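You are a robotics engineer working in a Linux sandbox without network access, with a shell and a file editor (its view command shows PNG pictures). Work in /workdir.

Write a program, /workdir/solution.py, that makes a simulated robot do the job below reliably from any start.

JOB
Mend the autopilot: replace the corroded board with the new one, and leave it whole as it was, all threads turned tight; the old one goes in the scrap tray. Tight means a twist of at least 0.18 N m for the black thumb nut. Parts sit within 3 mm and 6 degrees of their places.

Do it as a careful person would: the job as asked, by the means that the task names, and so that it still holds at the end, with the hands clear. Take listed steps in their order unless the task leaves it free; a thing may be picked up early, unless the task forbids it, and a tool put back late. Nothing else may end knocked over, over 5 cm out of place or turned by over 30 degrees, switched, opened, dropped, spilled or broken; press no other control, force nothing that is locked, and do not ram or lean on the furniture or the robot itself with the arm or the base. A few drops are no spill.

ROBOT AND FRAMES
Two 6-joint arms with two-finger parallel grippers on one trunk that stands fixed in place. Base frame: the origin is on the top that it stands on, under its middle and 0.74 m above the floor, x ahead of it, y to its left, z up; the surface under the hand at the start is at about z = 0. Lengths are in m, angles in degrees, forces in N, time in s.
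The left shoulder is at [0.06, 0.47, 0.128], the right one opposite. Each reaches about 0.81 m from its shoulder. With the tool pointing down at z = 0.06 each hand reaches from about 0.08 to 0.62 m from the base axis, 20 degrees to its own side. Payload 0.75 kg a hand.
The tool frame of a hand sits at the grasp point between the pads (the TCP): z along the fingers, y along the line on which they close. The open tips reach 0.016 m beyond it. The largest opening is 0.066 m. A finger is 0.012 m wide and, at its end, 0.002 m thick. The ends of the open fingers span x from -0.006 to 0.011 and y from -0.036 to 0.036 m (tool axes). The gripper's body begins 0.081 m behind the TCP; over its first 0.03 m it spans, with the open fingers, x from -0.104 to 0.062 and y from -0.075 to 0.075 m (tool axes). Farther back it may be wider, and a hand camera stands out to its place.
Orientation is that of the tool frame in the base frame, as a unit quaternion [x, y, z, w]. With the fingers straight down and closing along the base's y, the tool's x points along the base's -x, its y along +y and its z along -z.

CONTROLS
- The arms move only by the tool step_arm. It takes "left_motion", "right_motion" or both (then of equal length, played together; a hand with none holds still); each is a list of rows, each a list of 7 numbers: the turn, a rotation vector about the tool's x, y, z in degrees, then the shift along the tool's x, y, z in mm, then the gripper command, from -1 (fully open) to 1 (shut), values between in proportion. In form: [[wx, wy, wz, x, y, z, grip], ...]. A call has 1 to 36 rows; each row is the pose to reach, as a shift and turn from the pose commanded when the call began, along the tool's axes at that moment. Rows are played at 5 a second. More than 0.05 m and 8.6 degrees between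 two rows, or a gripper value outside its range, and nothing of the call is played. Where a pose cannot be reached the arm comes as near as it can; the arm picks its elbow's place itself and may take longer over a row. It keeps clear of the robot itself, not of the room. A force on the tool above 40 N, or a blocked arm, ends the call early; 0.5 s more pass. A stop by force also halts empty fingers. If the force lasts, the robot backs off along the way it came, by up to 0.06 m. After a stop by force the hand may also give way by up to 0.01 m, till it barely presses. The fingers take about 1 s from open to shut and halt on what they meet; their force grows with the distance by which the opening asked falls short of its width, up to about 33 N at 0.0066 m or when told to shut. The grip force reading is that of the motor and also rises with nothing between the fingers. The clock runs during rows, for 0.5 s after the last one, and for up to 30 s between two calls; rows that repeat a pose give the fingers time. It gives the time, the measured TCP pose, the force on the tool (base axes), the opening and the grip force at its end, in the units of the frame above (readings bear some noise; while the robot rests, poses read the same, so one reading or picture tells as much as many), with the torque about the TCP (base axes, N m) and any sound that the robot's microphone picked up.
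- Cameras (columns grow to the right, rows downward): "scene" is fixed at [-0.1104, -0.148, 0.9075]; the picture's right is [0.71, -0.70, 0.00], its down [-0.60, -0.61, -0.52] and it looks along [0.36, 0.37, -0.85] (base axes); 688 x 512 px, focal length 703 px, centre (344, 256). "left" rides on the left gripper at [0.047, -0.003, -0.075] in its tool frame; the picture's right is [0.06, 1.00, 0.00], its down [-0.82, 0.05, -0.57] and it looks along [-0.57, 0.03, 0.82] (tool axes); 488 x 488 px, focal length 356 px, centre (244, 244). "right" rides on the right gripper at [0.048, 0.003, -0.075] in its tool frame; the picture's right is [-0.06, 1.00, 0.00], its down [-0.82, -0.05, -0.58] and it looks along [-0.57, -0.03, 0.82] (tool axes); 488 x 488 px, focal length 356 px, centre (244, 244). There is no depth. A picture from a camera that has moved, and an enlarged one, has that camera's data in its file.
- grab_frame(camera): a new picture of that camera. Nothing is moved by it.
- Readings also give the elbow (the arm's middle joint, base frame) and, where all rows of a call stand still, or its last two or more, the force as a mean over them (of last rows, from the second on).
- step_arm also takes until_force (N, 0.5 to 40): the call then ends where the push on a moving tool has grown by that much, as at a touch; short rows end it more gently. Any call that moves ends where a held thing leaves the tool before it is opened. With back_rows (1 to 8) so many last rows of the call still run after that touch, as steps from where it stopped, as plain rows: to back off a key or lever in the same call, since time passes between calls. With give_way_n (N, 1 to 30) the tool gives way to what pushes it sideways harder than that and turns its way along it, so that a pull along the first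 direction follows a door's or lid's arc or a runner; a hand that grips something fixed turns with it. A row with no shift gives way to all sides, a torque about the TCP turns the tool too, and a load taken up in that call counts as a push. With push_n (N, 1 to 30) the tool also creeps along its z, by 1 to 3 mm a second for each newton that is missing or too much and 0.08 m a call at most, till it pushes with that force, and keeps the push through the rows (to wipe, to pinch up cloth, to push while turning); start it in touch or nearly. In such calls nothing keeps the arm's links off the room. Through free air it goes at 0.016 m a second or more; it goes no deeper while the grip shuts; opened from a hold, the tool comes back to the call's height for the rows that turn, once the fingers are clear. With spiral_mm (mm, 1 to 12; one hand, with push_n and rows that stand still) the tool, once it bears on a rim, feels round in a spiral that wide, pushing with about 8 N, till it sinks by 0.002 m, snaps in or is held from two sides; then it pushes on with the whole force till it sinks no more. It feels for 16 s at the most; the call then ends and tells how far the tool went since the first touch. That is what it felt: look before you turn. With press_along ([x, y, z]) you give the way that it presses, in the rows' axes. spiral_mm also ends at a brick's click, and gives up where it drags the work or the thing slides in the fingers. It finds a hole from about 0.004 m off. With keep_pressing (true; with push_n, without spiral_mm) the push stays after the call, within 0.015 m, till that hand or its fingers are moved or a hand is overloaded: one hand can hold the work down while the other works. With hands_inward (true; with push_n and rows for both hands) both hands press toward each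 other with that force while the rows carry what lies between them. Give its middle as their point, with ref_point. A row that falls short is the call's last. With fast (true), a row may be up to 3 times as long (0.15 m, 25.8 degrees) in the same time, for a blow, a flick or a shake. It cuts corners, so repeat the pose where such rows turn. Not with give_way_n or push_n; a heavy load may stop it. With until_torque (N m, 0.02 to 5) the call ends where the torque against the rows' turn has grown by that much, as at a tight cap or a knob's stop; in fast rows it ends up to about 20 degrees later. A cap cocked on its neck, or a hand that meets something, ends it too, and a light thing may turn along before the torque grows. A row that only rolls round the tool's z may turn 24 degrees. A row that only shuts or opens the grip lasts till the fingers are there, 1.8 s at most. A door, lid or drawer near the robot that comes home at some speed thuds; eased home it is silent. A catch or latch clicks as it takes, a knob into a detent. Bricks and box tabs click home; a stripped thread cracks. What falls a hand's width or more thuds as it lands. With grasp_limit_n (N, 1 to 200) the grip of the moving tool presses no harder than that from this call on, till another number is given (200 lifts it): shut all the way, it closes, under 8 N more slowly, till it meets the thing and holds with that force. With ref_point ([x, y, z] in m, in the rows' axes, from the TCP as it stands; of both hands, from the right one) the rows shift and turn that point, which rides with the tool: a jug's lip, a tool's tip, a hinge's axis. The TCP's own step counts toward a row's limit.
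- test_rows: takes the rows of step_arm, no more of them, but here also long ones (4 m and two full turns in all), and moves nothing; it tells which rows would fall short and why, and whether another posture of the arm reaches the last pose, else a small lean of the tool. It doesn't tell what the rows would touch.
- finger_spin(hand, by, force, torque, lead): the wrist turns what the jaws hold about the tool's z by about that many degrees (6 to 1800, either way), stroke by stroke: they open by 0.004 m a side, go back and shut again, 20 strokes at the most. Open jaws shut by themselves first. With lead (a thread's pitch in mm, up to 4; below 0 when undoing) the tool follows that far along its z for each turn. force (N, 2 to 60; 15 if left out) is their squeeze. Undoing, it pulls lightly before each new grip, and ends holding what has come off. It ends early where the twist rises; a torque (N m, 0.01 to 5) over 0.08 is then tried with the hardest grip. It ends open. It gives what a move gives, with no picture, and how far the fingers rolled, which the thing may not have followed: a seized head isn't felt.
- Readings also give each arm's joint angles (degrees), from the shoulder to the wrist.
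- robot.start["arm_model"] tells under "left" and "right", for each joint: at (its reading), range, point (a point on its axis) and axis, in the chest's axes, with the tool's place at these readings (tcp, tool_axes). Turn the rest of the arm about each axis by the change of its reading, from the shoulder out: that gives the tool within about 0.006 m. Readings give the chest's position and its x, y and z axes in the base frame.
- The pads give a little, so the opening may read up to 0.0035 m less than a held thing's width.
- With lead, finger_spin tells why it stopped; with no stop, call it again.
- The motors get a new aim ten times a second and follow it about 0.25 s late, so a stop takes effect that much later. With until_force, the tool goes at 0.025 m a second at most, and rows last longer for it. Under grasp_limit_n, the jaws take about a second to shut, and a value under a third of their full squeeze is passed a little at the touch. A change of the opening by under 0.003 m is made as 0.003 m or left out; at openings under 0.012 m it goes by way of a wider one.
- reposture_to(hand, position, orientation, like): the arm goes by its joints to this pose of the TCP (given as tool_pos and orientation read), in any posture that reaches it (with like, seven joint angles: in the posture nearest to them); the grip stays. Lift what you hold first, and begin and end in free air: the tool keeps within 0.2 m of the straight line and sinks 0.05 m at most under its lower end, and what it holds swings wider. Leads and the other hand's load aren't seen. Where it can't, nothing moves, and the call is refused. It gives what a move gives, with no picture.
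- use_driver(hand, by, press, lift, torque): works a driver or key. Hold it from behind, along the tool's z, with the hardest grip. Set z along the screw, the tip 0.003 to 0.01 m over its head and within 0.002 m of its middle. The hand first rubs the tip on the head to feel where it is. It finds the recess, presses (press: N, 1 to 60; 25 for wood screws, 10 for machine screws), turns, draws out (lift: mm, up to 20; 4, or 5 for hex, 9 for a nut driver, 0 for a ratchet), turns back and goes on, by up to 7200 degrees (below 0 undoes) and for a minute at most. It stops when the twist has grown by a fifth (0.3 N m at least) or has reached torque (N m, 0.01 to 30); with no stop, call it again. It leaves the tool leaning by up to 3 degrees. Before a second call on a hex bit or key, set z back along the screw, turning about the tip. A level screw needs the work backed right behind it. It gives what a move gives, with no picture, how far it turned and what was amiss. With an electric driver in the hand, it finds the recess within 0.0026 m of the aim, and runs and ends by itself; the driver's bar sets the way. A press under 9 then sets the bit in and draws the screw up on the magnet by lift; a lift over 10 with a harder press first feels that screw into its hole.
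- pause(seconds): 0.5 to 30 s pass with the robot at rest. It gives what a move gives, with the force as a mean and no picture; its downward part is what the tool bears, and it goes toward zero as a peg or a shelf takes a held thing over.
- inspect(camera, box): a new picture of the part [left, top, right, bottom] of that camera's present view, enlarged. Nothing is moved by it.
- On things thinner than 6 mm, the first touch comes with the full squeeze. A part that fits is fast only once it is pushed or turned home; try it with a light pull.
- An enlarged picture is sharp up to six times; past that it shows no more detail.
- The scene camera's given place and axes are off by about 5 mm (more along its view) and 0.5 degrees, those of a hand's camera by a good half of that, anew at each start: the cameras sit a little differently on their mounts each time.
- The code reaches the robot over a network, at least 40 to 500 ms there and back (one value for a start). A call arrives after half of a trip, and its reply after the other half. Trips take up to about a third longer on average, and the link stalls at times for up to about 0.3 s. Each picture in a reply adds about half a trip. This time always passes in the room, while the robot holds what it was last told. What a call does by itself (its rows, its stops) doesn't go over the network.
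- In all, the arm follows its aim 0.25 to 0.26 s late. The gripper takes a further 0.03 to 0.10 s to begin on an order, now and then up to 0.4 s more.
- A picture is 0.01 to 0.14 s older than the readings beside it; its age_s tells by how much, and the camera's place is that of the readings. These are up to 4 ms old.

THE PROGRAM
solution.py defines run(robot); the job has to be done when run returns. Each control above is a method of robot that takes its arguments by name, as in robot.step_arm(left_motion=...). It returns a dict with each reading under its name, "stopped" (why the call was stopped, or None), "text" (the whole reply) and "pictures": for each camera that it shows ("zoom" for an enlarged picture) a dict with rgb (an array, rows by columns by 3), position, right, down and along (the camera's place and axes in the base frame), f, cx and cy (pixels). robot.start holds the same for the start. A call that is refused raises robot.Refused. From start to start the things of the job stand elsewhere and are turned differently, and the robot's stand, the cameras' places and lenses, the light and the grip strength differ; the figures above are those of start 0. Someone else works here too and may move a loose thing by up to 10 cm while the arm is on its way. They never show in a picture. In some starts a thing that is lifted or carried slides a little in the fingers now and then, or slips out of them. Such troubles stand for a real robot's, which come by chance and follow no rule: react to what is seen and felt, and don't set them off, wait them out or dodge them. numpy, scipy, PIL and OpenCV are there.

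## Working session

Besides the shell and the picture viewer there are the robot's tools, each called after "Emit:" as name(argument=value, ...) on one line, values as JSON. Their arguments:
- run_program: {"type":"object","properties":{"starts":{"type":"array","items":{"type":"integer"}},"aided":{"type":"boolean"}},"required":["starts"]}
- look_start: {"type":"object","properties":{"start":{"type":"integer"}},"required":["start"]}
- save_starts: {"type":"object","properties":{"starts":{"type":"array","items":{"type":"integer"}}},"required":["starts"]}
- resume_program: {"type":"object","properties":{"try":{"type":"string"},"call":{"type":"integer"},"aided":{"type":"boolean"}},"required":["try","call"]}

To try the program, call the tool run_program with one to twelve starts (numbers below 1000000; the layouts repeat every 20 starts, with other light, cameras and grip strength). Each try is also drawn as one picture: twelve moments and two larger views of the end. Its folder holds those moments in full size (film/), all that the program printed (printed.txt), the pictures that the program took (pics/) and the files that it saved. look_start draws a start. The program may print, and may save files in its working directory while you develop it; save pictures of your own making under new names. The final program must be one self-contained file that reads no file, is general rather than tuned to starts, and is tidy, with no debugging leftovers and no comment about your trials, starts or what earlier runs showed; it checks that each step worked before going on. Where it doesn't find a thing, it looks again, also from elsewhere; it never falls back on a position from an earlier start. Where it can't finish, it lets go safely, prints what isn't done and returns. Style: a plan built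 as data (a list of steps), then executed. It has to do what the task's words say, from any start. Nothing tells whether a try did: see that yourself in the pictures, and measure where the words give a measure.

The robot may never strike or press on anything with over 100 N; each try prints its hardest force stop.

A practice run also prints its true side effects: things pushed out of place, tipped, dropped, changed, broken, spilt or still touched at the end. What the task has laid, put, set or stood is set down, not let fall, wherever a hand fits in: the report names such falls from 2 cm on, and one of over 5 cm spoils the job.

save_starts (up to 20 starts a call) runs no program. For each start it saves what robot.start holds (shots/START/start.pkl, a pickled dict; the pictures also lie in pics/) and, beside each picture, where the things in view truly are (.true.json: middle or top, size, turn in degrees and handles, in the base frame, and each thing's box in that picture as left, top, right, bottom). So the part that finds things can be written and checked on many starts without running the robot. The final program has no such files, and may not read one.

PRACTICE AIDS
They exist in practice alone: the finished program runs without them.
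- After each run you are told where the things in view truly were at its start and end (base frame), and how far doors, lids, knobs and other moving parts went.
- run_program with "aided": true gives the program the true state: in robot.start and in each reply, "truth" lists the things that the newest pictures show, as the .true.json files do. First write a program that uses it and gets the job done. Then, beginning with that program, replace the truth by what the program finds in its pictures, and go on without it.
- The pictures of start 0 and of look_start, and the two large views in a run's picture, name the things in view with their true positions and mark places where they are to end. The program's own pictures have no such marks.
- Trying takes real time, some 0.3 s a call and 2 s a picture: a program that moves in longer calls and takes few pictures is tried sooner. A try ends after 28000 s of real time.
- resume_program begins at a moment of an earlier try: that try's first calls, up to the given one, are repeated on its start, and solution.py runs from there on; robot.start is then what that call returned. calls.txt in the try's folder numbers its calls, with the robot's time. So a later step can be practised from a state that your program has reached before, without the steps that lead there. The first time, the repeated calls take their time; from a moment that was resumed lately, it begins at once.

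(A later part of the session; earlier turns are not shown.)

```bash
cd /workdir; cat src/e_chain.py src/f_arm.py
```

```text
# ---------------------------------------------------------------- the arms' joints

JOINTS = [0, 1, 3, 4, 5, 6]


def read_pose(reply, hand):
    return pose(np.array(reply[hand + "_tool_pos"]) * 1000, Rotation.from_quat(reply[hand + "_orientation"]).as_matrix())


class Chain:
    """The kinematics of one arm, which stands straight up when all joints read zero."""

    LOW = np.array([-150, -95, 24, -130, 12, -171])
    HIGH = np.array([150, 66, 170, 130, 123, 171])
    COMFORT = np.array([20, 10, 35, 60, 20, 80])

    def __init__(self, start, hand):
        model, chest = start["arm_model"][hand], pose(np.array(start["chest position"]) * 1000, upright(start["chest axes"]))
        self.points = apply(chest, np.array(model["point"])[JOINTS] * 1000)
        self.axes = unit(np.array(model["axis"])[JOINTS] @ chest[:3, :3].T)
        self.tool = chest @ pose(np.array(model["tcp"]) * 1000, upright(model["tool_axes"]))
        self.tool, self.points, self.axes = self.frames(-np.array(model["at"])[JOINTS])
        self.sense = np.sign(self.axes[0, 2])
        self.shoulder, self.wrist = self.points[1], apply(inv(self.tool), self.points[4])

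    def frames(self, q):
        """The tool's pose, and each joint's point and axis."""
        T, points, axes = np.eye(4), [], []
        for point, axis, R in zip(self.points, self.axes, np.moveaxis(spin(self.axes * q[..., None]), -3, 0)):
            T = T @ pose(point - R @ point, R)
            points.append(apply(T, point))
            axes.append(T[..., :3, :3] @ axis)
        return T @ self.tool, np.stack(points, axis=-2), np.stack(axes, axis=-2)

    def forward(self, q):
        return self.frames(q)[0]

    def _solve(self, goal):
        x, y, z = np.moveaxis(apply(goal, self.wrist) - self.shoulder, -1, 0)
        upper = self.points[2] - self.shoulder
        a, b, crook = norm(upper), norm(self.points[4] - self.points[2]), np.arctan2(upper[0], upper[2])
        bend = np.arccos(np.clip((x * x + y * y + z * z - a * a - b * b) / (2 * a * b), -1, 1))
        heading = np.degrees(np.arctan2(y, x))
        lean = np.degrees(np.arctan2(np.hypot(x, y), z) - np.arctan2(b * np.sin(bend), a + b * np.cos(bend)) - crook)
        elbow = np.degrees(bend + crook)
        R = turn(y=-lean - elbow) @ turn(z=-heading) @ goal
        wrist = np.degrees([np.arctan2(R[..., 1, 2], R[..., 0, 2]), np.arccos(np.clip(R[..., 2, 2], -1, 1)),
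                            np.arctan2(R[..., 2, 1], -R[..., 2, 0])])
        return vector(heading, lean, elbow, *wrist) * (self.sense, 1, 1, self.sense, 1, self.sense)

    def solve(self, goal):
        """The joint angles that reach the goal, elbow up; out of reach, the arm is left straight."""
        return self._solve(goal @ inv(self.forward(self._solve(goal))) @ goal)

    def strain(self, q):
        """How near a posture is to the joints' limits; infinite beyond them."""
        spare = np.minimum(q - self.LOW, self.HIGH - q) / self.COMFORT
        return np.where(spare < 0, np.inf, np.maximum(1 - spare, 0) ** 2).sum(axis=-1)

    def within_reach(self, T, reach=575.0):
        """The pose drawn in toward the shoulder, on its level, till the wrist is no farther than that."""
        out = apply(T, self.wrist) - self.shoulder
        most = np.sqrt(np.maximum(np.square(reach) - out[..., 2] ** 2, 150.0 ** 2))
        return pose(out * (1, 1, 0) * np.minimum(most / norm(out[..., :2], axis=-1) - 1, 0)[..., None]) @ T

    def mechanics(self, q):
        """The tool's pose, its Jacobian, and the joints' torques (N m) from the arm's weight and from 1 kg held."""
        T, points, axes = self.frames(q)
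        tip = T[..., :3, 3]

        def weight(place, links):
            return 9.81e-3 * np.sum(np.cross(points - place[..., None, :], UP) * axes, axis=-1) * (np.arange(6) < links)

        own = (0.9 * weight((points[..., 1, :] + 3 * points[..., 2, :]) / 4, 2) + 0.7 * weight(points[..., 3, :], 3)
               + 0.4 * weight(points[..., 4, :], 4) + 0.8 * weight(apply(T, (0, 0, -110)), 6))
        columns = np.concatenate([np.radians(np.cross(axes, tip[..., None, :] - points)), axes], axis=-1)
        return T, np.swapaxes(columns, -1, -2), own, weight(tip, 6)


class Skew:
    """How an arm's true tool pose lies from its reading: a Gaussian process, fed by pictures."""

    def __init__(self, chain):
        self.chain = chain
        self.places, self.values, self.noises = [], [], []
        self.gram = self.solver = np.zeros((0, 0))
        self.postures, self.bumps, self.trend = np.zeros((0, 6)), np.zeros((0, 6)), np.zeros(21)

    def _place(self, q, payload):
        """The posture, its Jacobian, and the effects of joint offsets, the stand, the hand and the load."""
        T, J, _, held = self.chain.mechanics(q)
        stand, hand = np.zeros(J.shape[:-1] + (3,)), np.zeros(J.shape)
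        stand[..., 0, 0], stand[..., 1, 1], stand[..., 5, 2] = 12.0, 12.0, 1.0
        stand[..., :3, 2] = np.radians(np.cross(UP, T[..., :3, 3] - (300, 0, 0)))
        hand[..., :3, :3], hand[..., 3:, 3:] = T[..., :3, :3] * (0.3, 0.3, 0.8), T[..., :3, :3] * 0.3
        load = J * (payload * held * (0, 0.2, 0.2, 0.5, 0.5, 0))[..., None, :]
        return q, J, np.concatenate([2.0 * J, stand, hand, load], axis=-1)

    @staticmethod
    def _likeness(apart):
        return 0.5 ** 2 * np.exp(-(apart / 50) ** 2) + 0.2 ** 2 * np.exp(-np.sum((apart / 25) ** 2, axis=-1, keepdims=True))

    def _kernel(self, a, b):
        return (a[1] * self._likeness(a[0] - b[0])) @ b[1].T + a[2] @ b[2].T

    def _cross(self, place):
        return np.hstack([np.zeros((6, 0))] + [self._kernel(place, other) for other in self.places])

    def mean(self, q, payload):
        _, J, effects = self._place(q, payload)
        offsets = np.sum(self._likeness(q[..., None, :] - self.postures) * self.bumps, axis=-2)
        return (J @ offsets[..., None])[..., 0] + effects @ self.trend

    def covariance(self, q, payload):
        place = self._place(q, payload)
        cross = self._cross(place)
        return self._kernel(place, place) - cross @ self.solver @ cross.T

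    def learn(self, q, payload, value, noise):
        """Adds a sighting; the newest counts most."""
        place = self._place(q, payload)
        cross = self._cross(place)
        self.gram = np.block([[self.gram, cross.T], [cross, self._kernel(place, place)]])
        for store, item in ((self.places, place), (self.values, value), (self.noises, noise)):
            store.append(item)
        total = self.gram.copy()
        for k, (other, own) in enumerate(zip(self.places, self.noises)):
            newest = np.array_equal(other[0], q)
            total[6 * k:6 * k + 6, 6 * k:6 * k + 6] += own + (doubt(0.1, 0.04) if newest else doubt(0.5, 0.2))
        self.solver = inv(total)
        weights = (self.solver @ np.concatenate(self.values)).reshape(-1, 6)
        self.postures = np.array([other[0] for other in self.places])
        self.bumps = np.array([w @ other[1] for w, other in zip(weights, self.places)])
        self.trend = sum(w @ other[2] for w, other in zip(weights, self.places))


# ---------------------------------------------------------------- an arm

WIDE_OPEN = 66.0
FINGER = np.array([(1, 1.5, 14, 2), (6.5, 1.5, 14, 2), (-1.5, 4, 4, 4), (7, 4, 4, 4), (-5, 8, -12, 6.5), (8, 8, -12, 6.5),
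                   (-9, 13.5, -32, 10), (9, 13.5, -32, 10), (-14, 20, -58, 15), (10, 20, -58, 15)])
PALM = np.r_[grid([-42, 0, 42], [-55, 0, 55], [-101], [21]), grid([-82], [0], [-104, -135], [26]),
             [(47, 0, -85, 18), (0, 0, -145, 45), (0, 0, -195, 50)]]


def hand_spheres(opening):
    """Spheres (x, y, z, radius) in the tool frame that cover the hand."""
    finger = FINGER + (0, opening / 2, 0, 0)
    return np.r_[finger, finger * (1, -1, 1, 1), PALM]


def paced(steps):
    """Shares of a way, none longer than one in so many steps, with a soft start and end."""
    count = int(np.ceil(steps)) + 2
    speed = np.minimum(np.minimum(np.arange(count) + 1, count - np.arange(count)), 3)
    return (np.cumsum(speed) / speed.sum())[:, None]


class Arm:
    """One arm, moved in true poses. Its commands allow for the joints' sag and friction.

    A joint comes to rest short of its command by its slack, on the side that it came from.
    astray is how far the present command lies from the one that this model gives for the present posture.
    """

    SAG = np.array([0.0, 0.12, 0.12, 0.7, 0.7, 0.0])
    GIVE = np.array([0.25, 0.22, 0.33, 0.7, 0.7, 0.7])
    JITTER = np.array([0.07, 0.12, 0.15, 0.12, 0.18, 0.12])

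    def __init__(self, robot, hand):
        self.robot, self.hand = robot, hand
        self.chain = Chain(robot.start, hand)
        self.skew = Skew(self.chain)
        self.slack = np.array([0.3, 0.65, 0.5, 0.12, 0.12, 0.3])
        self.side, self.astray = np.zeros(6), np.zeros(6)
        self.unsure = np.array([np.diag([1.0, (0.4 * width) ** 2]) for width in self.slack])
        self.grip, self.load, self.hold, self.held_width = -1.0, None, np.eye(4), 0.0
        self._read(robot.start)
        view = View(robot.start["pictures"][hand])
        self.white = view.white
        view.pose = inv(read_pose(robot.start, hand)) @ view.pose
        fit = locate(view, fingers_shape(self.opening), np.eye(4), doubt(3.0, 0.3, view.pose[:3, 3]))
        self.mount = inv(fit.pose) @ view.pose if fit.support > 0.5 else view.pose

    # ---- where it is

    def _read(self, reply):
        rough = np.array(reply[self.hand + "_joint angles"])[JOINTS]
        exact = self.chain.solve(read_pose(reply, self.hand))
        self.q = exact if np.abs(exact - rough).max() < 3 else rough
        self.opening = reply[self.hand + "_opening"] * 1000
        self.push = reply[self.hand + "_ft_force"][2]
        self.twist = -float(np.array(reply[self.hand + "_torque"]) @ read_pose(reply, self.hand)[:3, 2])
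        self.heard = " ".join(line for line in reply["text"].splitlines() if line.startswith("heard"))

    @property
    def payload(self):
        return self.load.mass if self.load else 0.0

    @property
    def pose(self):
        return self.pose_at(self.q)

    @property
    def roll(self):
        """The last joint's angle about the tool's z."""
        return self.q[5] * self.chain.sense

    def pose_at(self, q):
        return nudge(self.chain.forward(q), self.skew.mean(q, self.payload))

    def joints_for(self, goal, rounds=3):
        """The joint readings at which the tool truly stands at the goal."""
        q = self.chain.solve(goal)
        for _ in range(rounds):
            q = self.chain.solve(nudge(goal, -self.skew.mean(q, self.payload)))
        return q

    def reaches(self, goal):
        return bool(np.isfinite(self.chain.strain(self.joints_for(goal))))

    def body(self, tool, q, opening):
        """The centres and radii of spheres that cover the hand and the forearm."""
        spheres = hand_spheres(opening)
        elbow, wrist = self.chain.frames(q)[1][..., 2:3, :], apply(tool, self.chain.wrist[None])
        forearm = wrist + (elbow - wrist) * np.array([[0.25], [0.5], [0.75]])
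        return np.concatenate([apply(tool, spheres[:, :3]), forearm], axis=-2), np.r_[spheres[:, 3], 45, 35, 35]

    def room(self, tool, q, boxes, opening, spare=0.0):
        """The least clearance from the boxes, as a share of that wanted: little at the fingertips, more farther back."""
        centres, radii = self.body(tool, q, opening)
        back = 16 - apply(inv(tool), centres)[..., 2]
        return ((distances(centres, boxes) - radii) / (spare + np.clip(2 + 0.25 * back, 2, 35))).min(axis=-1)

    # ---- commands

    def _aim(self, q, side):
        """The joint command under which the arm comes to rest at q."""
        _, _, own, held = self.chain.mechanics(q)
        return q - self.SAG * own - self.GIVE * self.payload * held + side * self.slack

    @property
    def command(self):
        return self._aim(self.q, self.side) + self.astray

    def _note(self, command):
        self.astray = command - self._aim(self.q, self.side)

    def _forget(self):
        """After a call that has changed the command in a way of its own."""
        self.astray = np.zeros(6)
        self.unsure[:, 0, 0] += 1.0

    def _adapt(self, command, moved, travelled):
        """A Kalman step per joint on the offset of the command and on the slack."""
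        self._note(command)
        for j, P in enumerate(self.unsure):
            P += np.diag([0.03 ** 2 + (travelled / 120) ** 2, 0.005 ** 2 + (travelled / 4000) ** 2])
            if not moved[j] and self.astray[j] * self.side[j] <= 0:
                self.astray[j] = np.clip(self.astray[j], -2 * self.slack[j], 2 * self.slack[j])
                continue
            row = np.array([1.0, self.side[j]])
            gain = P @ row / (row @ P @ row + self.JITTER[j] ** 2)
            P -= np.outer(gain, row @ P)
            self.slack[j] = np.clip(self.slack[j] + gain[1] * self.astray[j], 0.02, 1.4)
            self.astray[j] *= 1 - gain @ row

    def _step(self, rows, **options):
        """One call of step_arm. Returns why it stopped, if it did."""
        try:
            reply = self.robot.step_arm(**{self.hand + "_motion": np.asarray(rows, float).tolist()}, **options)
        except self.robot.Refused as refusal:
            raise Mishap(f"a move of the {self.hand} arm was refused: {refusal}") from refusal
        self._read(reply)
        if reply["stopped"]:
            self._forget()
        thing = self.load
        if thing and (self.opening < self.held_width - 4 or "left the tool" in (reply["stopped"] or "")):
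            thing.lose(self.pose @ self.hold)
            self.carry(None)
            raise Mishap(f"the {thing.name} slipped out of the fingers")
        return reply["stopped"]

    def _play(self, joints, sides, free=True, **options):
        """Runs through joint angles, each with the sides of the slack to take up; free means in free air."""
        for first in range(0, len(joints), 32):
            part, side = joints[first:first + 32], sides[first:first + 32]
            aims, before = np.vstack([self.command, self._aim(part, side)]), self.q
            d = gap(self.chain.forward(aims[:-1]), self.chain.forward(aims[1:]))
            counts = np.maximum(norm(d[:, :3], axis=1) / 47, norm(d[:, 3:], axis=1) / 8.2).astype(int) + 1
            steps = np.vstack([np.linspace(a, b, n + 1)[1:] for a, b, n in zip(aims, aims[1:], counts)])
            steps = inv(self.chain.forward(aims[0])) @ self.chain.forward(steps)
            stopped = self._step(np.c_[rotvec(steps), steps[:, :3, 3], np.full(len(steps), self.grip)], **options)
            if stopped:
                self.side = side[norm(part - self.q, axis=1).argmin()]
                if "until_force" not in options:
                    raise Mishap(f"the {self.hand} arm met something in its way")
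                return stopped
            self.side = side[-1]
            if free:
                moved = self.q * self.side > (np.vstack([before, part]) * self.side).min(axis=0) + 0.05
                self._adapt(aims[-1], moved, norm(gap(self.chain.forward(before), self.chain.forward(self.q))))
            else:
                self._note(aims[-1])
        return None

    def _follow(self, joints, **options):
        """Runs through joint angles, taking up each joint's slack as it turns round."""
        joints = np.vstack([joints, joints[-1]])
        side, farthest, sides = self.side, self.q, []
        for q, ahead in zip(joints, np.vstack([joints[1:], joints[-1]])):
            turned = ((ahead - farthest) * side <= 0) & (np.abs(ahead - farthest) > 0.12)
            side = np.where(turned, np.sign(ahead - farthest), side)
            farthest = np.where((q - farthest) * side > 0, q, farthest)
            sides.append(side)
        return self._play(joints, np.array(sides), **options)

    def work(self, rows, **options):
        """Plays rows in the tool's axes, in touch with something."""
        command, before, self.grip = self.command, self.q, rows[-1][6]
        stopped = self._step(rows, **options)
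        self.side = np.where(np.abs(self.q - before) > 0.3, np.sign(self.q - before), self.side)
        if not stopped:
            self._note(self.chain.solve(self.chain.forward(command) @ pose(rows[-1][3:6], spin(rows[-1][:3]))))
        return stopped

    # ---- moves

    def _reachable(self, goal):
        q = self.joints_for(goal)
        if q[2] < 18 or abs(q[5]) > 174 or q[4] > 125:
            raise Mishap(f"the {self.hand} arm can't reach that far")
        return q

    def glide(self, goal, pace=12.0, **options):
        """Moves along the straight line."""
        start = self.chain.forward(self.q)
        d = gap(start, self.chain.forward(self._reachable(goal)))
        return self._follow(self.chain.solve(nudge(start, d * paced(max(norm(d[:3]) / pace, norm(d[3:]) / 5)))), **options)

    def travel(self, goal, boxes):
        """Moves by the joints, rising and drawing in as far as it takes to keep clear of the boxes."""
        end, choices = self._reachable(goal), grid([0, 50, 110, 190], [0, 50, 110, 190], [590, 460])
        vias = [self.joints_for(self.chain.within_reach(shift(z=choices[:, k]) @ T, choices[:, 2]), 1)
                for k, T in enumerate((self.pose, goal))]
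        for k, own in enumerate((self.q, end)):
            vias[k][(choices[:, k] == 0) & (choices[:, 2] > 500)] = own
            vias[k][np.isinf(self.chain.strain(vias[k]))] = own
        routes = np.stack(np.broadcast_arrays(self.q, *vias, end), axis=1)
        q = routes[:, :-1, None] + np.diff(routes, axis=1)[:, :, None] * np.linspace(0, 1, 20)[:, None]
        tools = self.pose_at(q)
        room = self.room(tools, q, boxes, self.opening, spare=20)
        if self.load:
            room = np.minimum(room, distances(apply(tools @ self.hold, self.load.shape.frame), boxes).min(axis=-1) / 30)
        d = gap(tools[:, :, :-1], tools[:, :, 1:])
        steps = np.maximum(norm(d[..., :3], axis=-1) / 30, norm(d[..., 3:], axis=-1) / 6.5)
        cost = np.sum((steps + 0.02) * (1 + 40 * np.maximum(1 - room[..., 1:], 0) ** 2), axis=(1, 2))
        best = np.argmin(cost + 2 * np.sum(steps.sum(axis=2) > 0, axis=1))
        if room[best].min() < min(0, room[best, 0, 0] - 0.1):
            raise Mishap(f"the {self.hand} arm finds no clear way")
        legs = zip(routes[best], routes[best, 1:], steps[best].max(axis=1) * 19)
        self._follow(np.vstack([a + (b - a) * paced(n) for a, b, n in legs if n > 0] or [end]))

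    def settle(self, goal, within=1.0):
        """Comes to rest at the goal with every joint's slack taken up for a move down."""
        q, onward = self._reachable(goal), self.joints_for(shift(z=-10) @ goal)
        side = np.where(np.abs(onward - q) > 0.12, np.sign(onward - q), np.where(self.side == 0, 1.0, self.side))
        for _ in range(3):
            miss = gap(self.pose, goal)
            if norm(miss[:2]) < within and abs(miss[2]) < 1.5 * within and norm(miss[3:]) < within:
                return
            back = ((q - self.q) * side < -0.05) | (self.side != side)
            behind = np.where(back, q - 0.4 * side, self.q)
            self._play(np.array([behind] * 3 + [(behind + q) / 2, q, q]), np.array([np.where(back, -side, side)] * 2 + [side] * 4))

    def lower(self, goal, depths=(5, 11, 17)):
        """Goes down till something bears the load. Returns how far above the goal it ends."""
        for depth in depths:
            stopped = self.glide(shift(z=-depth) @ goal, pace=5, free=False, until_force=14)
            height = self.pose[2, 3] - goal[2, 3]
            if stopped or height + depth > 2.5:
                break
        return height

    def press(self, newtons):
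        """Bears straight down with about that force where the tool is; with none, no joint presses either way."""
        side, held = self.side, self.chain.mechanics(self.q)[3]
        now = self.q + self.command - self._aim(self.q, 0)
        then = self.q + self.GIVE * held * newtons / 9.81
        self._play(now + (then - now) * np.array([[0.35], [0.7], [1], [1], [1]]), np.zeros((5, 6)), free=False)
        command, self.side = self.command, side
        self._note(command)

    def carry(self, thing, hold=np.eye(4)):
        """Notes what the hand holds from now on, and where."""
        command = self.command
        self.load, self.hold, self.held_width = thing, hold, self.opening
        self._note(command)

    def fingers_to(self, opening):
        if opening == 0 or abs(opening - self.opening) > 2:
            self.work([[0] * 6 + [1 - 2 * opening / WIDE_OPEN]])

    def roll_to(self, roll, rise=(0, 0, 0), **options):
        """Rolls the tool to that angle of the last joint, and shifts the command by rise, in base axes."""
        by, move = roll - self.roll, self.pose[:3, :3].T @ rise
        count = int(np.ceil(abs(by) / 23.5))
        shares = [*np.linspace(0, 1, count + 1)[1:], 1, 1]
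        return self.work([[0, 0, by * share, *(move * share), self.grip] for share in shares], **options)

    # ---- its camera

    def look(self):
        view = View(self.robot.grab_frame(camera=self.hand)["pictures"][self.hand], self.white)
        view.pose = self.pose @ self.mount
        view.blockers = [(fingers_shape(self.opening, 0.8), inv(self.mount))]
        if self.load:
            self._measure_hold(view)
            view.blockers.append((self.load.shape, inv(self.mount) @ self.hold))
        return view

    def _measure_hold(self, view):
        """Finds how the load lies between the pads, where it may slide and swing."""
        tool = self.pose
        axes = np.kron(np.eye(2), tool[:3, :3])
        best = Fit(tool @ self.hold, 0.4, 0.3)
        for slide, swing in ((2.5, 3.0), (7.0, 10.0)):
            spread = doubt((slide, 0.4, slide), (0.7, swing, 0.7), (0, 0, 10) - self.hold[:3, 3])
            fit = locate(view, self.load.shape, tool @ self.hold, axes @ spread @ axes.T)
            best = max(best, fit, key=lambda fit: fit.quality)
            if best.quality > 0.58:
                break
        self.hold = inv(tool) @ best.pose

    def blur(self, T):
        """The covariance with which a thing at T seems out of place for want of knowing the tool's true pose."""
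        L = lever(T[:3, 3] - self.pose[:3, 3])
        return L @ (2.0 * self.skew.covariance(self.q, self.payload) + doubt(1.0, 0.4)) @ L.T

    def correct(self, view, fit, T, spread):
        """Learns the tool's true pose from the fit of a thing that stands at T, within that spread."""
        tool = self.pose
        back = inv(lever(T[:3, 3] - tool[:3, 3]))
        noise = back @ (inv(fit.information / 4 + inv(doubt(30, 10))) + spread) @ back.T
        self.skew.learn(self.q, self.payload, gap(self.chain.forward(self.q), T @ inv(fit.pose) @ tool), noise)
        view.pose, fit.pose = self.pose @ self.mount, self.pose @ inv(tool) @ fit.pose
```

```bash
cd /workdir; cat src/g_bench.py
```

```text
# ---------------------------------------------------------------- the things on the bench

SHOVE = 180.0


class Grasps:
    """Ways to hold a thing: tool poses in its frame and their costs, its width, and the opening to come with."""

    def __init__(self, width, opening, tips, yaws, leans, best=0.0, middle=3.7):
        yaw, lean = grid(yaws, leans).T
        axes = turn(z=yaw) @ DOWN @ turn(y=lean)
        lowest = apply(axes, [(-1.25, 0, 16), (8.7, 0, 16)])[..., 2].min(axis=-1)
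        pad = apply(axes, (middle, 0, 10))
        self.poses = shift(-pad[:, 0], -pad[:, 1], tips - lowest) @ axes
        self.costs = 0.6 * ((lean - best) / 40) ** 2
        self.width, self.opening = width, opening


class Thing:
    """Something on the bench: it lies by itself, is on another thing, or is in a hand.

    period is the turn after which it looks the same. seat is its place in the autopilot, and
    hovers are the heights over the seat at which the hand pauses to look; the first is clear of it.
    """

    def __init__(self, name, shape, period=360, grasps=None, seat=None, hovers=(), mass=0.0, needed=True):
        self.name, self.shape, self.period, self.grasps = name, shape, period, grasps
        self.seat, self.hovers, self.mass, self.needed = seat, hovers, mass, needed
        self.rest = np.eye(4)
        self.put(None)

    def put(self, local, on=None, spread=3.0):
        """Notes its pose, in the frame of what it is on, and by how many mm that may be off."""
        self.local, self.on, self.spread, self.lost = local, on, spread, False

    def lose(self, T):
        self.put(flatten(T, self.rest), spread=15.0)
        self.lost = True

    @property
    def root(self):
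        return self.on or self

    @property
    def pose(self):
        if self.on is None:
            return self.local
        return None if self.on.pose is None else self.on.pose @ self.local


def make_things():
    leans = np.arange(-40, 41, 10)
    nut = Grasps(26.5, 42, 3.5, range(0, 360, 30), [0], middle=0)
    board = Grasps(12, 36, 51, (0, 180), np.arange(-60, 61, 7.5), best=-12)
    things = [Thing("autopilot", autopilot_shape()), Thing("leaflet", leaflet_shape(), needed=False),
              Thing("tray", tray_shape(), 90), Thing("stand", stand_shape(), 180),
              Thing("cover", cover_shape(), 180, Grasps(13.5, 40, 92, (90, 270), leans), shift(z=16), (112,), 0.27),
              Thing("bar", bar_shape(), 180, Grasps(16, 40, 2.5, (90, 270), leans), shift(z=86.7), (55, 34))]
    for name, y in zip(("left nut", "right nut"), STUDS):
        things.append(Thing(name, nut_shape(), 10, nut, shift(0, y, 104), (42, 21)))
    for name, y in zip(("new board", "old board", "second board", "third board"), (SLOTS[0], *SLOTS)):
        things.append(Thing(name, board_shape(), 180, board, shift(0, y, 20), (80, 22)))
    return {thing.name: thing for thing in things}


class Bench:
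    """What is known of where the things are, and how pictures keep that up to date."""

    def __init__(self):
        self.things = make_things()
        self.autopilot = self["autopilot"]
        for thing in self.things.values():
            if thing.seat is not None:
                thing.put(thing.seat, self.autopilot)
        self["new board"].put(ON_STAND, self["stand"])

    def __getitem__(self, name):
        return self.things[name]

    def placed(self):
        return [thing for thing in self.things.values() if thing.pose is not None]

    def loose(self):
        return [thing for thing in self.placed() if thing.on is None and thing is not self.autopilot]

    def whole(self, root):
        """The shape of a thing with all that is on it."""
        shape = Shape().join(root.shape, np.eye(4))
        shape.probes = root.shape.probes
        for other in self.things.values():
            if other.on is root:
                shape.join(other.shape, other.local)
        return shape

    def scene(self, root):
        """The other things, which may hide it."""
        return [(thing.shape, thing.pose) for thing in self.placed() if thing.root is not root and not thing.lost]

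    def boxes(self, without=None):
        return fixtures() + [(thing.pose @ middle, half) for thing in self.placed() if thing is not without
                             for middle, half in thing.shape.boxes]

    def take_bearings(self, view, arm):
        """Corrects the arm's true pose by the autopilot, if enough of that is in view."""
        T, shape, scene = self.autopilot.pose, self.whole(self.autopilot), self.scene(self.autopilot)
        if view.contour(shape, T, scene)[2].sum() < 50:
            return False
        fit = locate(view, shape, T, arm.blur(T), scene)
        if fit.support < 0.45 or fit.count < 50:
            return False
        arm.correct(view, fit, T, np.zeros((6, 6)))
        return True

    def check_seat(self, view, thing):
        """Measures how a thing sits on another."""
        scene = [(other.shape, other.pose) for other in self.placed() if other is not thing and not other.lost]
        fit = locate(view, thing.shape, thing.pose, doubt(3.0, 3.0), scene)
        return fit

    def _candidates(self, view, thing, reach):
        """Poses that the colours in view suggest, within reach of where the thing last was."""
        places = grid(np.arange(-40, 760, 7), np.arange(-580, 581, 7), [0])
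        if thing.pose is not None:
            places = places[norm(places[:, :2] - thing.pose[:2, 3], axis=1) < reach]
        yaws = np.arange(-50, 51, 5.0) if thing.period == 360 else np.arange(0, thing.period, 10.0)
        found = scan(view, thing.shape, turn(z=yaws) @ thing.rest, places[view.sees(places, border=-80)])
        others = [other.pose for other in self.placed() if other.root is not thing and not other.lost]
        return [T for _, T in found if not any(near(T, other, 22) for other in others)]

    def find(self, view, arm, thing, reach=SHOVE):
        """Looks for a thing that lies by itself. Both its edges and its colours have to bear it out."""
        shape, scene, best, merit = self.whole(thing), self.scene(thing), None, 0.55
        view.mask(scene)
        starts = [(T, 6.0, 0.0) for T in self._candidates(view, thing, reach)]
        if thing.pose is not None:
            starts = [(thing.pose, thing.spread, 0.05)] + [s for s in starts if not near(s[0], thing.pose, thing.spread + 3, 8)]
        for T, spread, bonus in starts:
            blur = arm.blur(T) if arm else doubt(5, 0.4, view.pose[:3, 3] - T[:3, 3])
            fit = locate(view, shape, T, sliding(spread, min(spread, 4)) + blur, scene)
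            agreement = view.agreement(shape, fit.pose)
            worth = fit.quality + 0.2 * agreement + bonus
            if fit.count > 10 and (agreement > 0.2 or fit.quality > 0.7) and worth > merit:
                best, merit = fit, worth
        if best:
            self._accept(view, arm, thing, best)
        return bool(best)

    def _accept(self, view, arm, thing, fit):
        if arm:
            arm.correct(view, fit, flatten(fit.pose, thing.rest), sliding(50, 30))
        way = fit.pose[:3, 3] - view.pose[:3, 3]
        T = flatten(pose(way * (thing.rest[2, 3] - fit.pose[2, 3]) / min(way[2], -100)) @ fit.pose, thing.rest)
        turns = np.round(yaw_of((thing.rest if thing.pose is None else thing.pose) @ inv(T)) / thing.period)
        thing.put(nudge(T, np.r_[0, 0, 0, 0, 0, turns * thing.period]), spread=2.0 if arm else 10.0)

    def refresh(self, view):
        """Follows up the things that the scene camera no longer shows in their places."""
        for thing in self.loose():
            view.mask(self.scene(thing))
            if view.agreement(thing.shape, thing.pose) < -0.2:
                before, spread = thing.pose, thing.spread
                if self.find(view, None, thing) and near(before, thing.pose, 20, 15):
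                    thing.put(before, spread=spread)
```

```bash
cd /workdir; cat src/h_job.py
```

```text
# ---------------------------------------------------------------- the job

TRIES = 8
FULL_ROLL = 160.0
TIGHT = 0.28
TABLE_HOVER = 45.0


class Places:
    """Poses at which a thing may be set down, in the frame of what it goes on, and their costs."""

    def __init__(self, on, poses, costs=0.0):
        self.on, self.poses = on, poses.reshape(-1, 4, 4)
        self.costs = np.broadcast_to(costs, poses.shape[:-2]).ravel()

    @property
    def frame(self):
        return self.on.pose if self.on else np.eye(4)


def lettering(view, T):
    """The white print on the handle of a board at T, seen from straight above."""
    points = grid(np.arange(-22, 22.1, 0.4), np.arange(-5.2, 5.3, 0.4), [66])
    pixels = view.project(apply(T, points)).astype(np.float32).reshape(-1, 27, 2)
    return cv2.remap(view.tone.min(axis=2), pixels[..., 0], pixels[..., 1], cv2.INTER_LINEAR)


class Job:
    def __init__(self, robot):
        self.robot, self.bench = robot, Bench()
        self.autopilot = self.bench.autopilot
        self.arms = [Arm(robot, "left"), Arm(robot, "right")]
        self.first_view = View(robot.start["pictures"]["scene"])
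        self.print_on_old, self.searches = None, 0

    # ---- getting about

    def other(self, arm):
        return self.arms[arm is self.arms[0]]

    def obstacles(self, arm):
        other = self.other(arm)
        centres, radii = other.body(other.pose, other.q, other.opening)
        hand = box((centres - radii[:, None])[:-3].min(axis=0), (centres + radii[:, None])[:-3].max(axis=0))
        return self.bench.boxes() + [hand]

    def park(self, arm):
        """Takes the hand high up to its own side, looking toward the middle."""
        side = np.sign(arm.chain.shoulder[1])
        goal = shift(270, 410 * side, 290) @ turn(z=-90 * side) @ DOWN
        if not near(arm.pose, goal, 40, 20):
            arm.travel(goal, self.obstacles(arm))

    def go(self, arm, goal):
        self.park(self.other(arm))
        if not near(arm.pose, goal, 6, 3):
            arm.travel(goal, self.obstacles(arm))

    def rise(self, arm, height):
        arm.glide(arm.chain.within_reach(shift(z=height) @ arm.pose, 590))

    # ---- looking

    def overview(self):
        return View(self.robot.grab_frame(camera="scene")["pictures"]["scene"], self.first_view.white)

    def lookouts(self, thing):
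        """Arms and poses from which to look, and how far from the thing's last place: near it first, then all over."""
        close = [] if thing.pose is None else [thing.pose[:2, 3]] * 3
        wide = [*grid([150, 420], [-130, 130]), *grid([300], [-400, 400]), *grid([520], [-330, 330])]
        for k, aim in enumerate(close + wide):
            arm = min(self.arms, key=lambda arm: norm(arm.chain.shoulder[:2] - aim))
            x, y = aim - arm.chain.shoulder[:2]
            heading = np.degrees(np.arctan2(y, x)) + ((0, 65, -65)[(k + self.searches) % 3] if k < len(close) else 0)
            goal = arm.chain.within_reach(shift(*aim) @ turn(z=heading) @ shift(x=-70, z=290) @ DOWN)
            if arm.reaches(goal):
                yield arm, goal, SHOVE if k < len(close) else np.inf

    def seek(self, thing):
        """Looks for a thing that lies by itself, with the hands' cameras and at last with the scene camera."""
        lookouts = list(self.lookouts(thing))
        self.searches += 1
        for arm, goal, reach in lookouts:
            self.go(arm, goal)
            if not arm.load:
                arm.fingers_to(WIDE_OPEN)
            view = arm.look()
            if self.autopilot.pose is not None and thing is not self.autopilot:
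                self.bench.take_bearings(view, arm)
            if self.bench.find(view, arm, thing, reach):
                return True
        self.withdraw()
        return self.bench.find(self.overview(), None, thing, np.inf)

    def sight(self, arm, root):
        """Learns from a picture how the hand stands to a thing."""
        view, before = arm.look(), root.pose
        if root is self.autopilot:
            if not self.bench.take_bearings(view, arm) and not arm.load:
                raise Mishap("the autopilot can't be made out")
        elif not self.bench.find(view, arm, root) or not near(before, root.pose, 35, 20):
            root.lose(before)
            raise Mishap(f"the {root.name} isn't where it was")
        return view

    # ---- choosing arm, grasp and place

    def hovers(self, thing, on):
        return thing.hovers if on is self.autopilot else (TABLE_HOVER,)

    def effort(self, arm, thing, tools, on):
        """The cost of holding the thing with the tool at these poses, and of lifting it from there."""
        poses = shift(z=[[5], [self.hovers(thing, on)[0]]]) @ tools
        q = arm.joints_for(poses, 1)
        cost = arm.chain.strain(q).sum(axis=0)
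        ok = np.isfinite(cost)
        room = arm.room(poses[:, ok], q[:, ok], self.bench.boxes(thing), thing.grasps.opening)
        cost[ok] += np.where(room < 0.25, np.inf, 4 * np.maximum(1 - room, 0) ** 2).sum(axis=0)
        if on is self.autopilot:
            cost += np.sum((self.autopilot.pose - tools)[..., :2, 3] * tools[..., :2, 0], axis=-1) / 100
        return cost

    def place_costs(self, arm, thing, grasp, places):
        return self.effort(arm, thing, places.frame @ places.poses @ grasp, places.on) + places.costs

    def choose(self, thing, places):
        """The arm and the grasp with which the thing is best taken to one of the places."""
        grasps, choices = thing.grasps, []
        for arm in self.arms:
            costs = grasps.costs + self.effort(arm, thing, thing.pose @ grasps.poses, thing.on)
            for k in np.argsort(costs)[:np.isfinite(costs).sum()]:
                if costs[k] < min((choice[0] for choice in choices), default=np.inf):
                    choices.append((costs[k] + self.place_costs(arm, thing, grasps.poses[k], places).min(), arm, k))
        cost, arm, k = min(choices, key=lambda choice: choice[0], default=(np.inf, None, 0))
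        if np.isinf(cost):
            raise Mishap(f"neither arm has the room and the reach to move the {thing.name}")
        return arm, grasps.poses[k]

    def spots(self, thing):
        """Free places on the table, the nearer to the autopilot the better."""
        yaws = np.array([-120, 0, 120] if thing.period < 90 else [-45, 0, 45, 90])
        poses = pose(grid(np.arange(100, 481, 30), np.arange(-450, 451, 30), [0]))[:, None] @ turn(z=yaws)
        free = distances(apply(poses, thing.shape.frame), self.bench.boxes(thing)[1:]).min(axis=-1)
        wanted = 100 if thing.shape.frame[:, 2].max() > 80 else 70
        costs = 8 * np.maximum(1 - free / wanted, 0) ** 2 + norm(gap(self.autopilot.pose, poses)[..., :2], axis=-1) / 400
        keep = (free > 25) & (costs < costs.min() + 1.5)
        return Places(None, poses[keep], (costs + np.abs(yaws) / 450)[keep])

    def seats(self, thing):
        return Places(self.autopilot, thing.seat @ turn(z=np.arange(0, 360, 30) if thing.period < 90 else 0))

    def in_tray(self):
        x, y, yaw = grid([-18, 0, 18], [-18, 0, 18], np.arange(0, 360, 15)).T
        return Places(self.bench["tray"], shift(x, y, TRAY_FLOOR) @ turn(z=yaw), np.hypot(x, y) / 40)

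    # ---- taking and setting down

    def survey_for(self, thing, places):
        """Brings the hand that is to move the thing to where it sees all of it."""
        arm, grasp = self.choose(thing, places)
        self.go(arm, arm.chain.within_reach(thing.pose @ grasp @ shift(z=-90)))
        arm.fingers_to(WIDE_OPEN)
        return arm, grasp, self.sight(arm, thing.root)

    def approach(self, thing, places):
        """Brings the fingers, by sight, to just over the thing."""
        arm, grasp, _ = self.survey_for(thing, places)
        arm.fingers_to(thing.grasps.opening)
        arm.glide(shift(z=27) @ thing.pose @ grasp)
        self.sight(arm, thing.root)
        return arm, grasp

    def descend(self, arm, goal):
        if not near(arm.pose, shift(z=27) @ goal, 6, 4):
            arm.glide(shift(z=27) @ goal, pace=8)
        arm.glide(goal, pace=8)
        arm.settle(goal, within=1.5)

    def grip(self, arm, thing):
        arm.fingers_to(0)
        if abs(arm.opening - thing.grasps.width) > 3.5:
            raise Mishap(f"the fingers missed the {thing.name}")

    def lift(self, arm, thing, grasp):
        """Takes the gripped thing up; the pads have lined it up with the hand but for sliding and swinging."""
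        off = inv(arm.pose) @ thing.pose @ grasp
        arm.carry(thing, shift(off[0, 3], 0, off[2, 3]) @ turn(y=rotvec(off)[1]) @ inv(grasp))
        goal = shift(z=self.hovers(thing, thing.on)[0]) @ thing.pose @ inv(arm.hold)
        thing.put(None)
        arm.glide(goal, pace=9)

    def holder(self, thing):
        return next((arm for arm in self.arms if arm.load is thing), None)

    def take(self, thing, places):
        if self.holder(thing):
            return self.holder(thing)
        arm, grasp = self.approach(thing, places)
        self.descend(arm, thing.pose @ grasp)
        self.grip(arm, thing)
        self.lift(arm, thing, grasp)
        return arm

    def bring(self, arm, places):
        """Carries the load to just over the best of the places, by sight. Returns that place."""
        costs = self.place_costs(arm, arm.load, inv(arm.hold), places)
        if np.isinf(costs.min()):
            raise Mishap(f"there is no place that the {arm.load.name} can be brought to")
        local = places.poses[costs.argmin()]
        for k, height in enumerate(self.hovers(arm.load, places.on)):
            goal = shift(z=height) @ places.frame @ local @ inv(arm.hold)
            arm.glide(goal, pace=9) if k else self.go(arm, goal)
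            self.sight(arm, places.on or self.autopilot)
        return local

    def seat(self, arm, T, height, allowed=2.5):
        """Lowers the load from that height to T; where it sits up, tries a little to each side."""
        for offset in ((0, 0), (-2.5, 0), (2.5, 0), (0, -2.5), (0, 2.5)):
            goal = T @ shift(*offset) @ inv(arm.hold)
            if any(offset):
                arm.glide(shift(z=height + 8) @ goal, pace=9)
                arm.look()
                goal = T @ shift(*offset) @ inv(arm.hold)
            arm.settle(shift(z=height) @ goal)
            if arm.lower(goal) < allowed:
                return
        raise Mishap(f"the {arm.load.name} won't go down into its place")

    def let_go(self, arm, local, on):
        thing = arm.load
        arm.press(0)
        arm.carry(None)
        thing.put(local, on)
        self.draw_back(arm, thing)

    def draw_back(self, arm, thing):
        """Opens the hand, lifts it off the thing and sees that this has stayed in its place."""
        arm.fingers_to(thing.grasps.opening)
        self.rise(arm, 60)
        arm.fingers_to(WIDE_OPEN)
        view = self.sight(arm, thing.root)
        if thing.on:
            self.bench.check_seat(view, thing)

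    def set_down(self, arm, places):
        local = self.bring(arm, places)
        allowed = 2.5 if places.on is self.autopilot else 8.0
        self.seat(arm, places.frame @ local, self.hovers(arm.load, places.on)[-1], allowed)
        self.let_go(arm, local, places.on)

    # ---- threads

    def regrip(self, arm, nut, roll, place):
        """Lets go of the nut, rolls back, draws the tool toward the place and grips again."""
        arm.fingers_to(38)
        arm.roll_to(roll, np.clip(0.6 * (place - arm.pose[:3, 3]), -2, 2) + 0.15 * UP * np.sign(roll))
        self.grip(arm, nut)

    def comes_off(self, arm):
        """Whether the gripped nut follows a light pull."""
        start = arm.pose
        arm.glide(shift(z=4) @ start, free=False)
        if arm.pose[2, 3] > start[2, 3] + 1.5:
            return True
        arm.press(0)
        return False

    def come_down_rolled(self, arm, nut, grasp, roll):
        """Grips the nut on its stud with the last joint at that angle. Returns the grasp."""
        arm.roll_to(roll)
        grasp = grasp @ turn(z=yaw_of(inv(nut.pose @ grasp) @ arm.pose))
        self.descend(arm, nut.pose @ grasp)
        arm.press(0)
        self.grip(arm, nut)
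        return grasp

    def tighten(self, arm, nut):
        """Turns the nut down in strokes till the twist rises, then on in small steps till it is tight."""
        idle = [0.1]
        for _ in range(16):
            nut.put(shift(z=max(nut.local[2, 3] - nut.seat[2, 3] - 0.9, 0)) @ nut.seat, self.autopilot)
            self.regrip(arm, nut, -FULL_ROLL, apply(nut.pose, nut.grasps.poses[0, :3, 3]))
            if not arm.roll_to(FULL_ROLL, -0.9 * UP, until_torque=0.1) and arm.twist < np.median(idle) + 0.1:
                idle.append(arm.twist)
                continue
            self.regrip(arm, nut, -FULL_ROLL, apply(nut.pose, nut.grasps.poses[0, :3, 3]))
            twists = []
            while len(twists) < 2 or (twists[-1] > 0.1 and len(twists) < 14):
                arm.roll_to(arm.roll + 8)
                twists.append(arm.twist - np.median(idle))
                if len(twists) > 1 and min(twists[-2:]) > TIGHT - 0.03 or twists[-1] > TIGHT + 0.08:
                    return
        raise Mishap(f"the {nut.name} doesn't get tight")

    # ---- the steps of the plan

    def survey(self, *things):
        for thing in things:
            self.bench.find(self.first_view, None, thing)
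        self.withdraw()
        view = self.overview()
        for thing in things:
            if not self.bench.find(view, None, thing) and thing.pose is None and not self.seek(thing) and thing.needed:
                raise Stuck(f"the {thing.name} is nowhere to be seen")
        for arm in self.arms:
            self.withdraw()
            self.bench.take_bearings(arm.look(), arm)

    def unscrew(self, nut):
        if nut.on is not self.autopilot:
            return
        arm, grasp = self.approach(nut, self.spots(nut))
        self.come_down_rolled(arm, nut, grasp, FULL_ROLL)
        for stroke in range(16):
            arm.roll_to(-FULL_ROLL, 0.9 * UP)
            nut.put(shift(z=min(nut.local[2, 3] - nut.seat[2, 3] + 0.9, 6)) @ nut.seat, self.autopilot)
            if nut.local[2, 3] > nut.seat[2, 3] + 5 and self.comes_off(arm):
                break
            self.regrip(arm, nut, FULL_ROLL, apply(nut.pose, grasp[:3, 3]))
        else:
            raise Mishap(f"the {nut.name} doesn't come off")
        nut.put(shift(z=3) @ nut.local, self.autopilot)
        self.lift(arm, nut, grasp @ turn(z=yaw_of(inv(nut.pose @ grasp) @ arm.pose)))

    def lay_aside(self, thing):
        if thing.on is self.autopilot or self.holder(thing):
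            self.set_down(self.take(thing, self.spots(thing)), self.spots(thing))

    def pick_out(self, old, *others):
        """The board to be replaced is the one of the new board's colour."""
        _, _, view = self.survey_for(old, self.spots(old))
        green = [view.evidence("green", apply(board.pose, grid(range(-30, 31, 3), [-4, 0, 4], [66]))).mean() for board in (old, *others)]
        if max(green) < 0.25:
            raise Mishap("no board matches the new one")
        if np.argmax(green):
            found = others[np.argmax(green) - 1]
            old.seat, found.seat = found.seat, old.seat
            for board in (old, found):
                board.put(board.seat, self.autopilot)
        self.bench["new board"].seat = old.seat
        self.print_on_old = lettering(view, old.pose)

    def scrap(self, board, tray):
        if board.on is not tray:
            self.set_down(self.take(board, self.in_tray()), self.in_tray())

    def tell_ends(self, board):
        """The board is keyed: its lettering has to read the same way as the old one's did."""
        _, _, view = self.survey_for(board, self.seats(board))
        pattern = self.print_on_old[8:-8, 3:-3]
        match = [cv2.matchTemplate(lettering(view, board.pose @ turn(z=yaw)), pattern, cv2.TM_CCOEFF_NORMED).max() for yaw in (0, 180)]
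        if match[1] > match[0]:
            board.root.put(board.root.pose @ turn(z=180))

    def plug_in(self, board):
        arm = self.take(board, self.seats(board))
        local = self.bring(arm, self.seats(board))
        self.seat(arm, self.autopilot.pose @ local @ shift(x=-1.5), 16, allowed=4.0)
        for newtons in (14, 20, 26, 31, 35):
            arm.press(newtons)
            if "snap" in arm.heard or "click" in arm.heard:
                return self.let_go(arm, local, self.autopilot)
        raise Mishap(f"the {board.name} doesn't snap in")

    def put_back(self, thing):
        self.set_down(self.take(thing, self.seats(thing)), self.seats(thing))

    def screw_on(self, nut):
        if nut.on is self.autopilot:
            arm, grasp = self.approach(nut, self.seats(nut))
            self.come_down_rolled(arm, nut, grasp, -FULL_ROLL)
        else:
            arm = self.take(nut, self.seats(nut))
            self.bring(arm, self.seats(nut))
            arm.roll_to(-FULL_ROLL)
            T = self.autopilot.pose @ shift(z=6) @ nut.seat
            self.seat(arm, T @ turn(z=yaw_of(inv(T) @ arm.pose @ arm.hold)), nut.hovers[-1] - 6, allowed=4.5)
            arm.press(5)
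            arm.roll_to(FULL_ROLL, until_torque=0.15)
            if self.comes_off(arm):
                raise Mishap(f"the {nut.name} hasn't caught its thread")
            arm.carry(None)
            nut.put(shift(z=5) @ nut.seat, self.autopilot)
        self.tighten(arm, nut)
        nut.put(nut.seat, self.autopilot)
        self.draw_back(arm, nut)

    def withdraw(self):
        for arm in self.arms:
            self.park(arm)

    # ---- when something goes wrong

    def put_away(self, arm):
        """Sets the load down where it is safe: the new board on its stand, else on the table."""
        places = Places(self.bench["stand"], ON_STAND @ turn(z=[0]))
        if arm.load is not self.bench["new board"] or np.isinf(self.place_costs(arm, arm.load, inv(arm.hold), places).min()):
            places = self.spots(arm.load)
        self.set_down(arm, places)

    def recover(self, empty):
        """Brings the hands into free air, finds what has gone astray, and empties the hands if asked to."""
        for arm in self.arms:
            if arm.load:
                self.rise(arm, max(arm.load.seat[2, 3] + arm.load.hovers[0] - (arm.pose @ arm.hold)[2, 3], 0))
            elif arm.pose[2, 3] < 180:
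                arm.press(0)
                arm.fingers_to(max(arm.opening, 40))
                self.rise(arm, 60)
        for thing in self.bench.loose():
            if thing.lost and not self.seek(thing):
                raise Stuck(f"the {thing.name} is nowhere to be seen")
        for arm in self.arms:
            if arm.load and empty:
                self.put_away(arm)

    def perform(self, action, names):
        for attempt in range(TRIES):
            try:
                if attempt:
                    self.recover(empty=attempt % 2 == 0)
                elif not any(arm.load for arm in self.arms) and self.bench.loose():
                    self.bench.refresh(self.overview())
                return action(self, *(self.bench[name] for name in names))
            except Mishap as mishap:
                print(f"  {mishap}")
        raise Stuck(f"{TRIES} tries have failed")

    def give_up(self):
        for action in (lambda: self.recover(empty=True), self.withdraw):
            try:
                action()
            except (Mishap, Stuck) as trouble:
                print(f"  {trouble}")


PLAN = [
    ("find the things", Job.survey, ["autopilot", "leaflet", "tray", "stand"]),
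    ("undo the left nut", Job.unscrew, ["left nut"]),
    ("lay the left nut aside", Job.lay_aside, ["left nut"]),
    ("undo the right nut", Job.unscrew, ["right nut"]),
    ("lay the right nut aside", Job.lay_aside, ["right nut"]),
    ("lift off the cover", Job.lay_aside, ["cover"]),
    ("lift off the bar", Job.lay_aside, ["bar"]),
    ("pick out the corroded board", Job.pick_out, ["old board", "second board", "third board"]),
    ("put the corroded board in the tray", Job.scrap, ["old board", "tray"]),
    ("see which way round the new board stands", Job.tell_ends, ["new board"]),
    ("plug in the new board", Job.plug_in, ["new board"]),
    ("put the bar back", Job.put_back, ["bar"]),
    ("put the cover back", Job.put_back, ["cover"]),
    ("screw the right nut on tight", Job.screw_on, ["right nut"]),
    ("screw the left nut on tight", Job.screw_on, ["left nut"]),
    ("take the hands clear", Job.withdraw, []),
]


def run(robot):
    job = Job(robot)
    for number, (words, action, names) in enumerate(PLAN):
        print(words)
        try:
            job.perform(action, names)
        except Stuck as trouble:
            job.give_up()
            print(f"Stopped: {trouble}. Not done: " + "; ".join(step[0] for step in PLAN[number:]))
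            return
    print("The autopilot is mended.")
```

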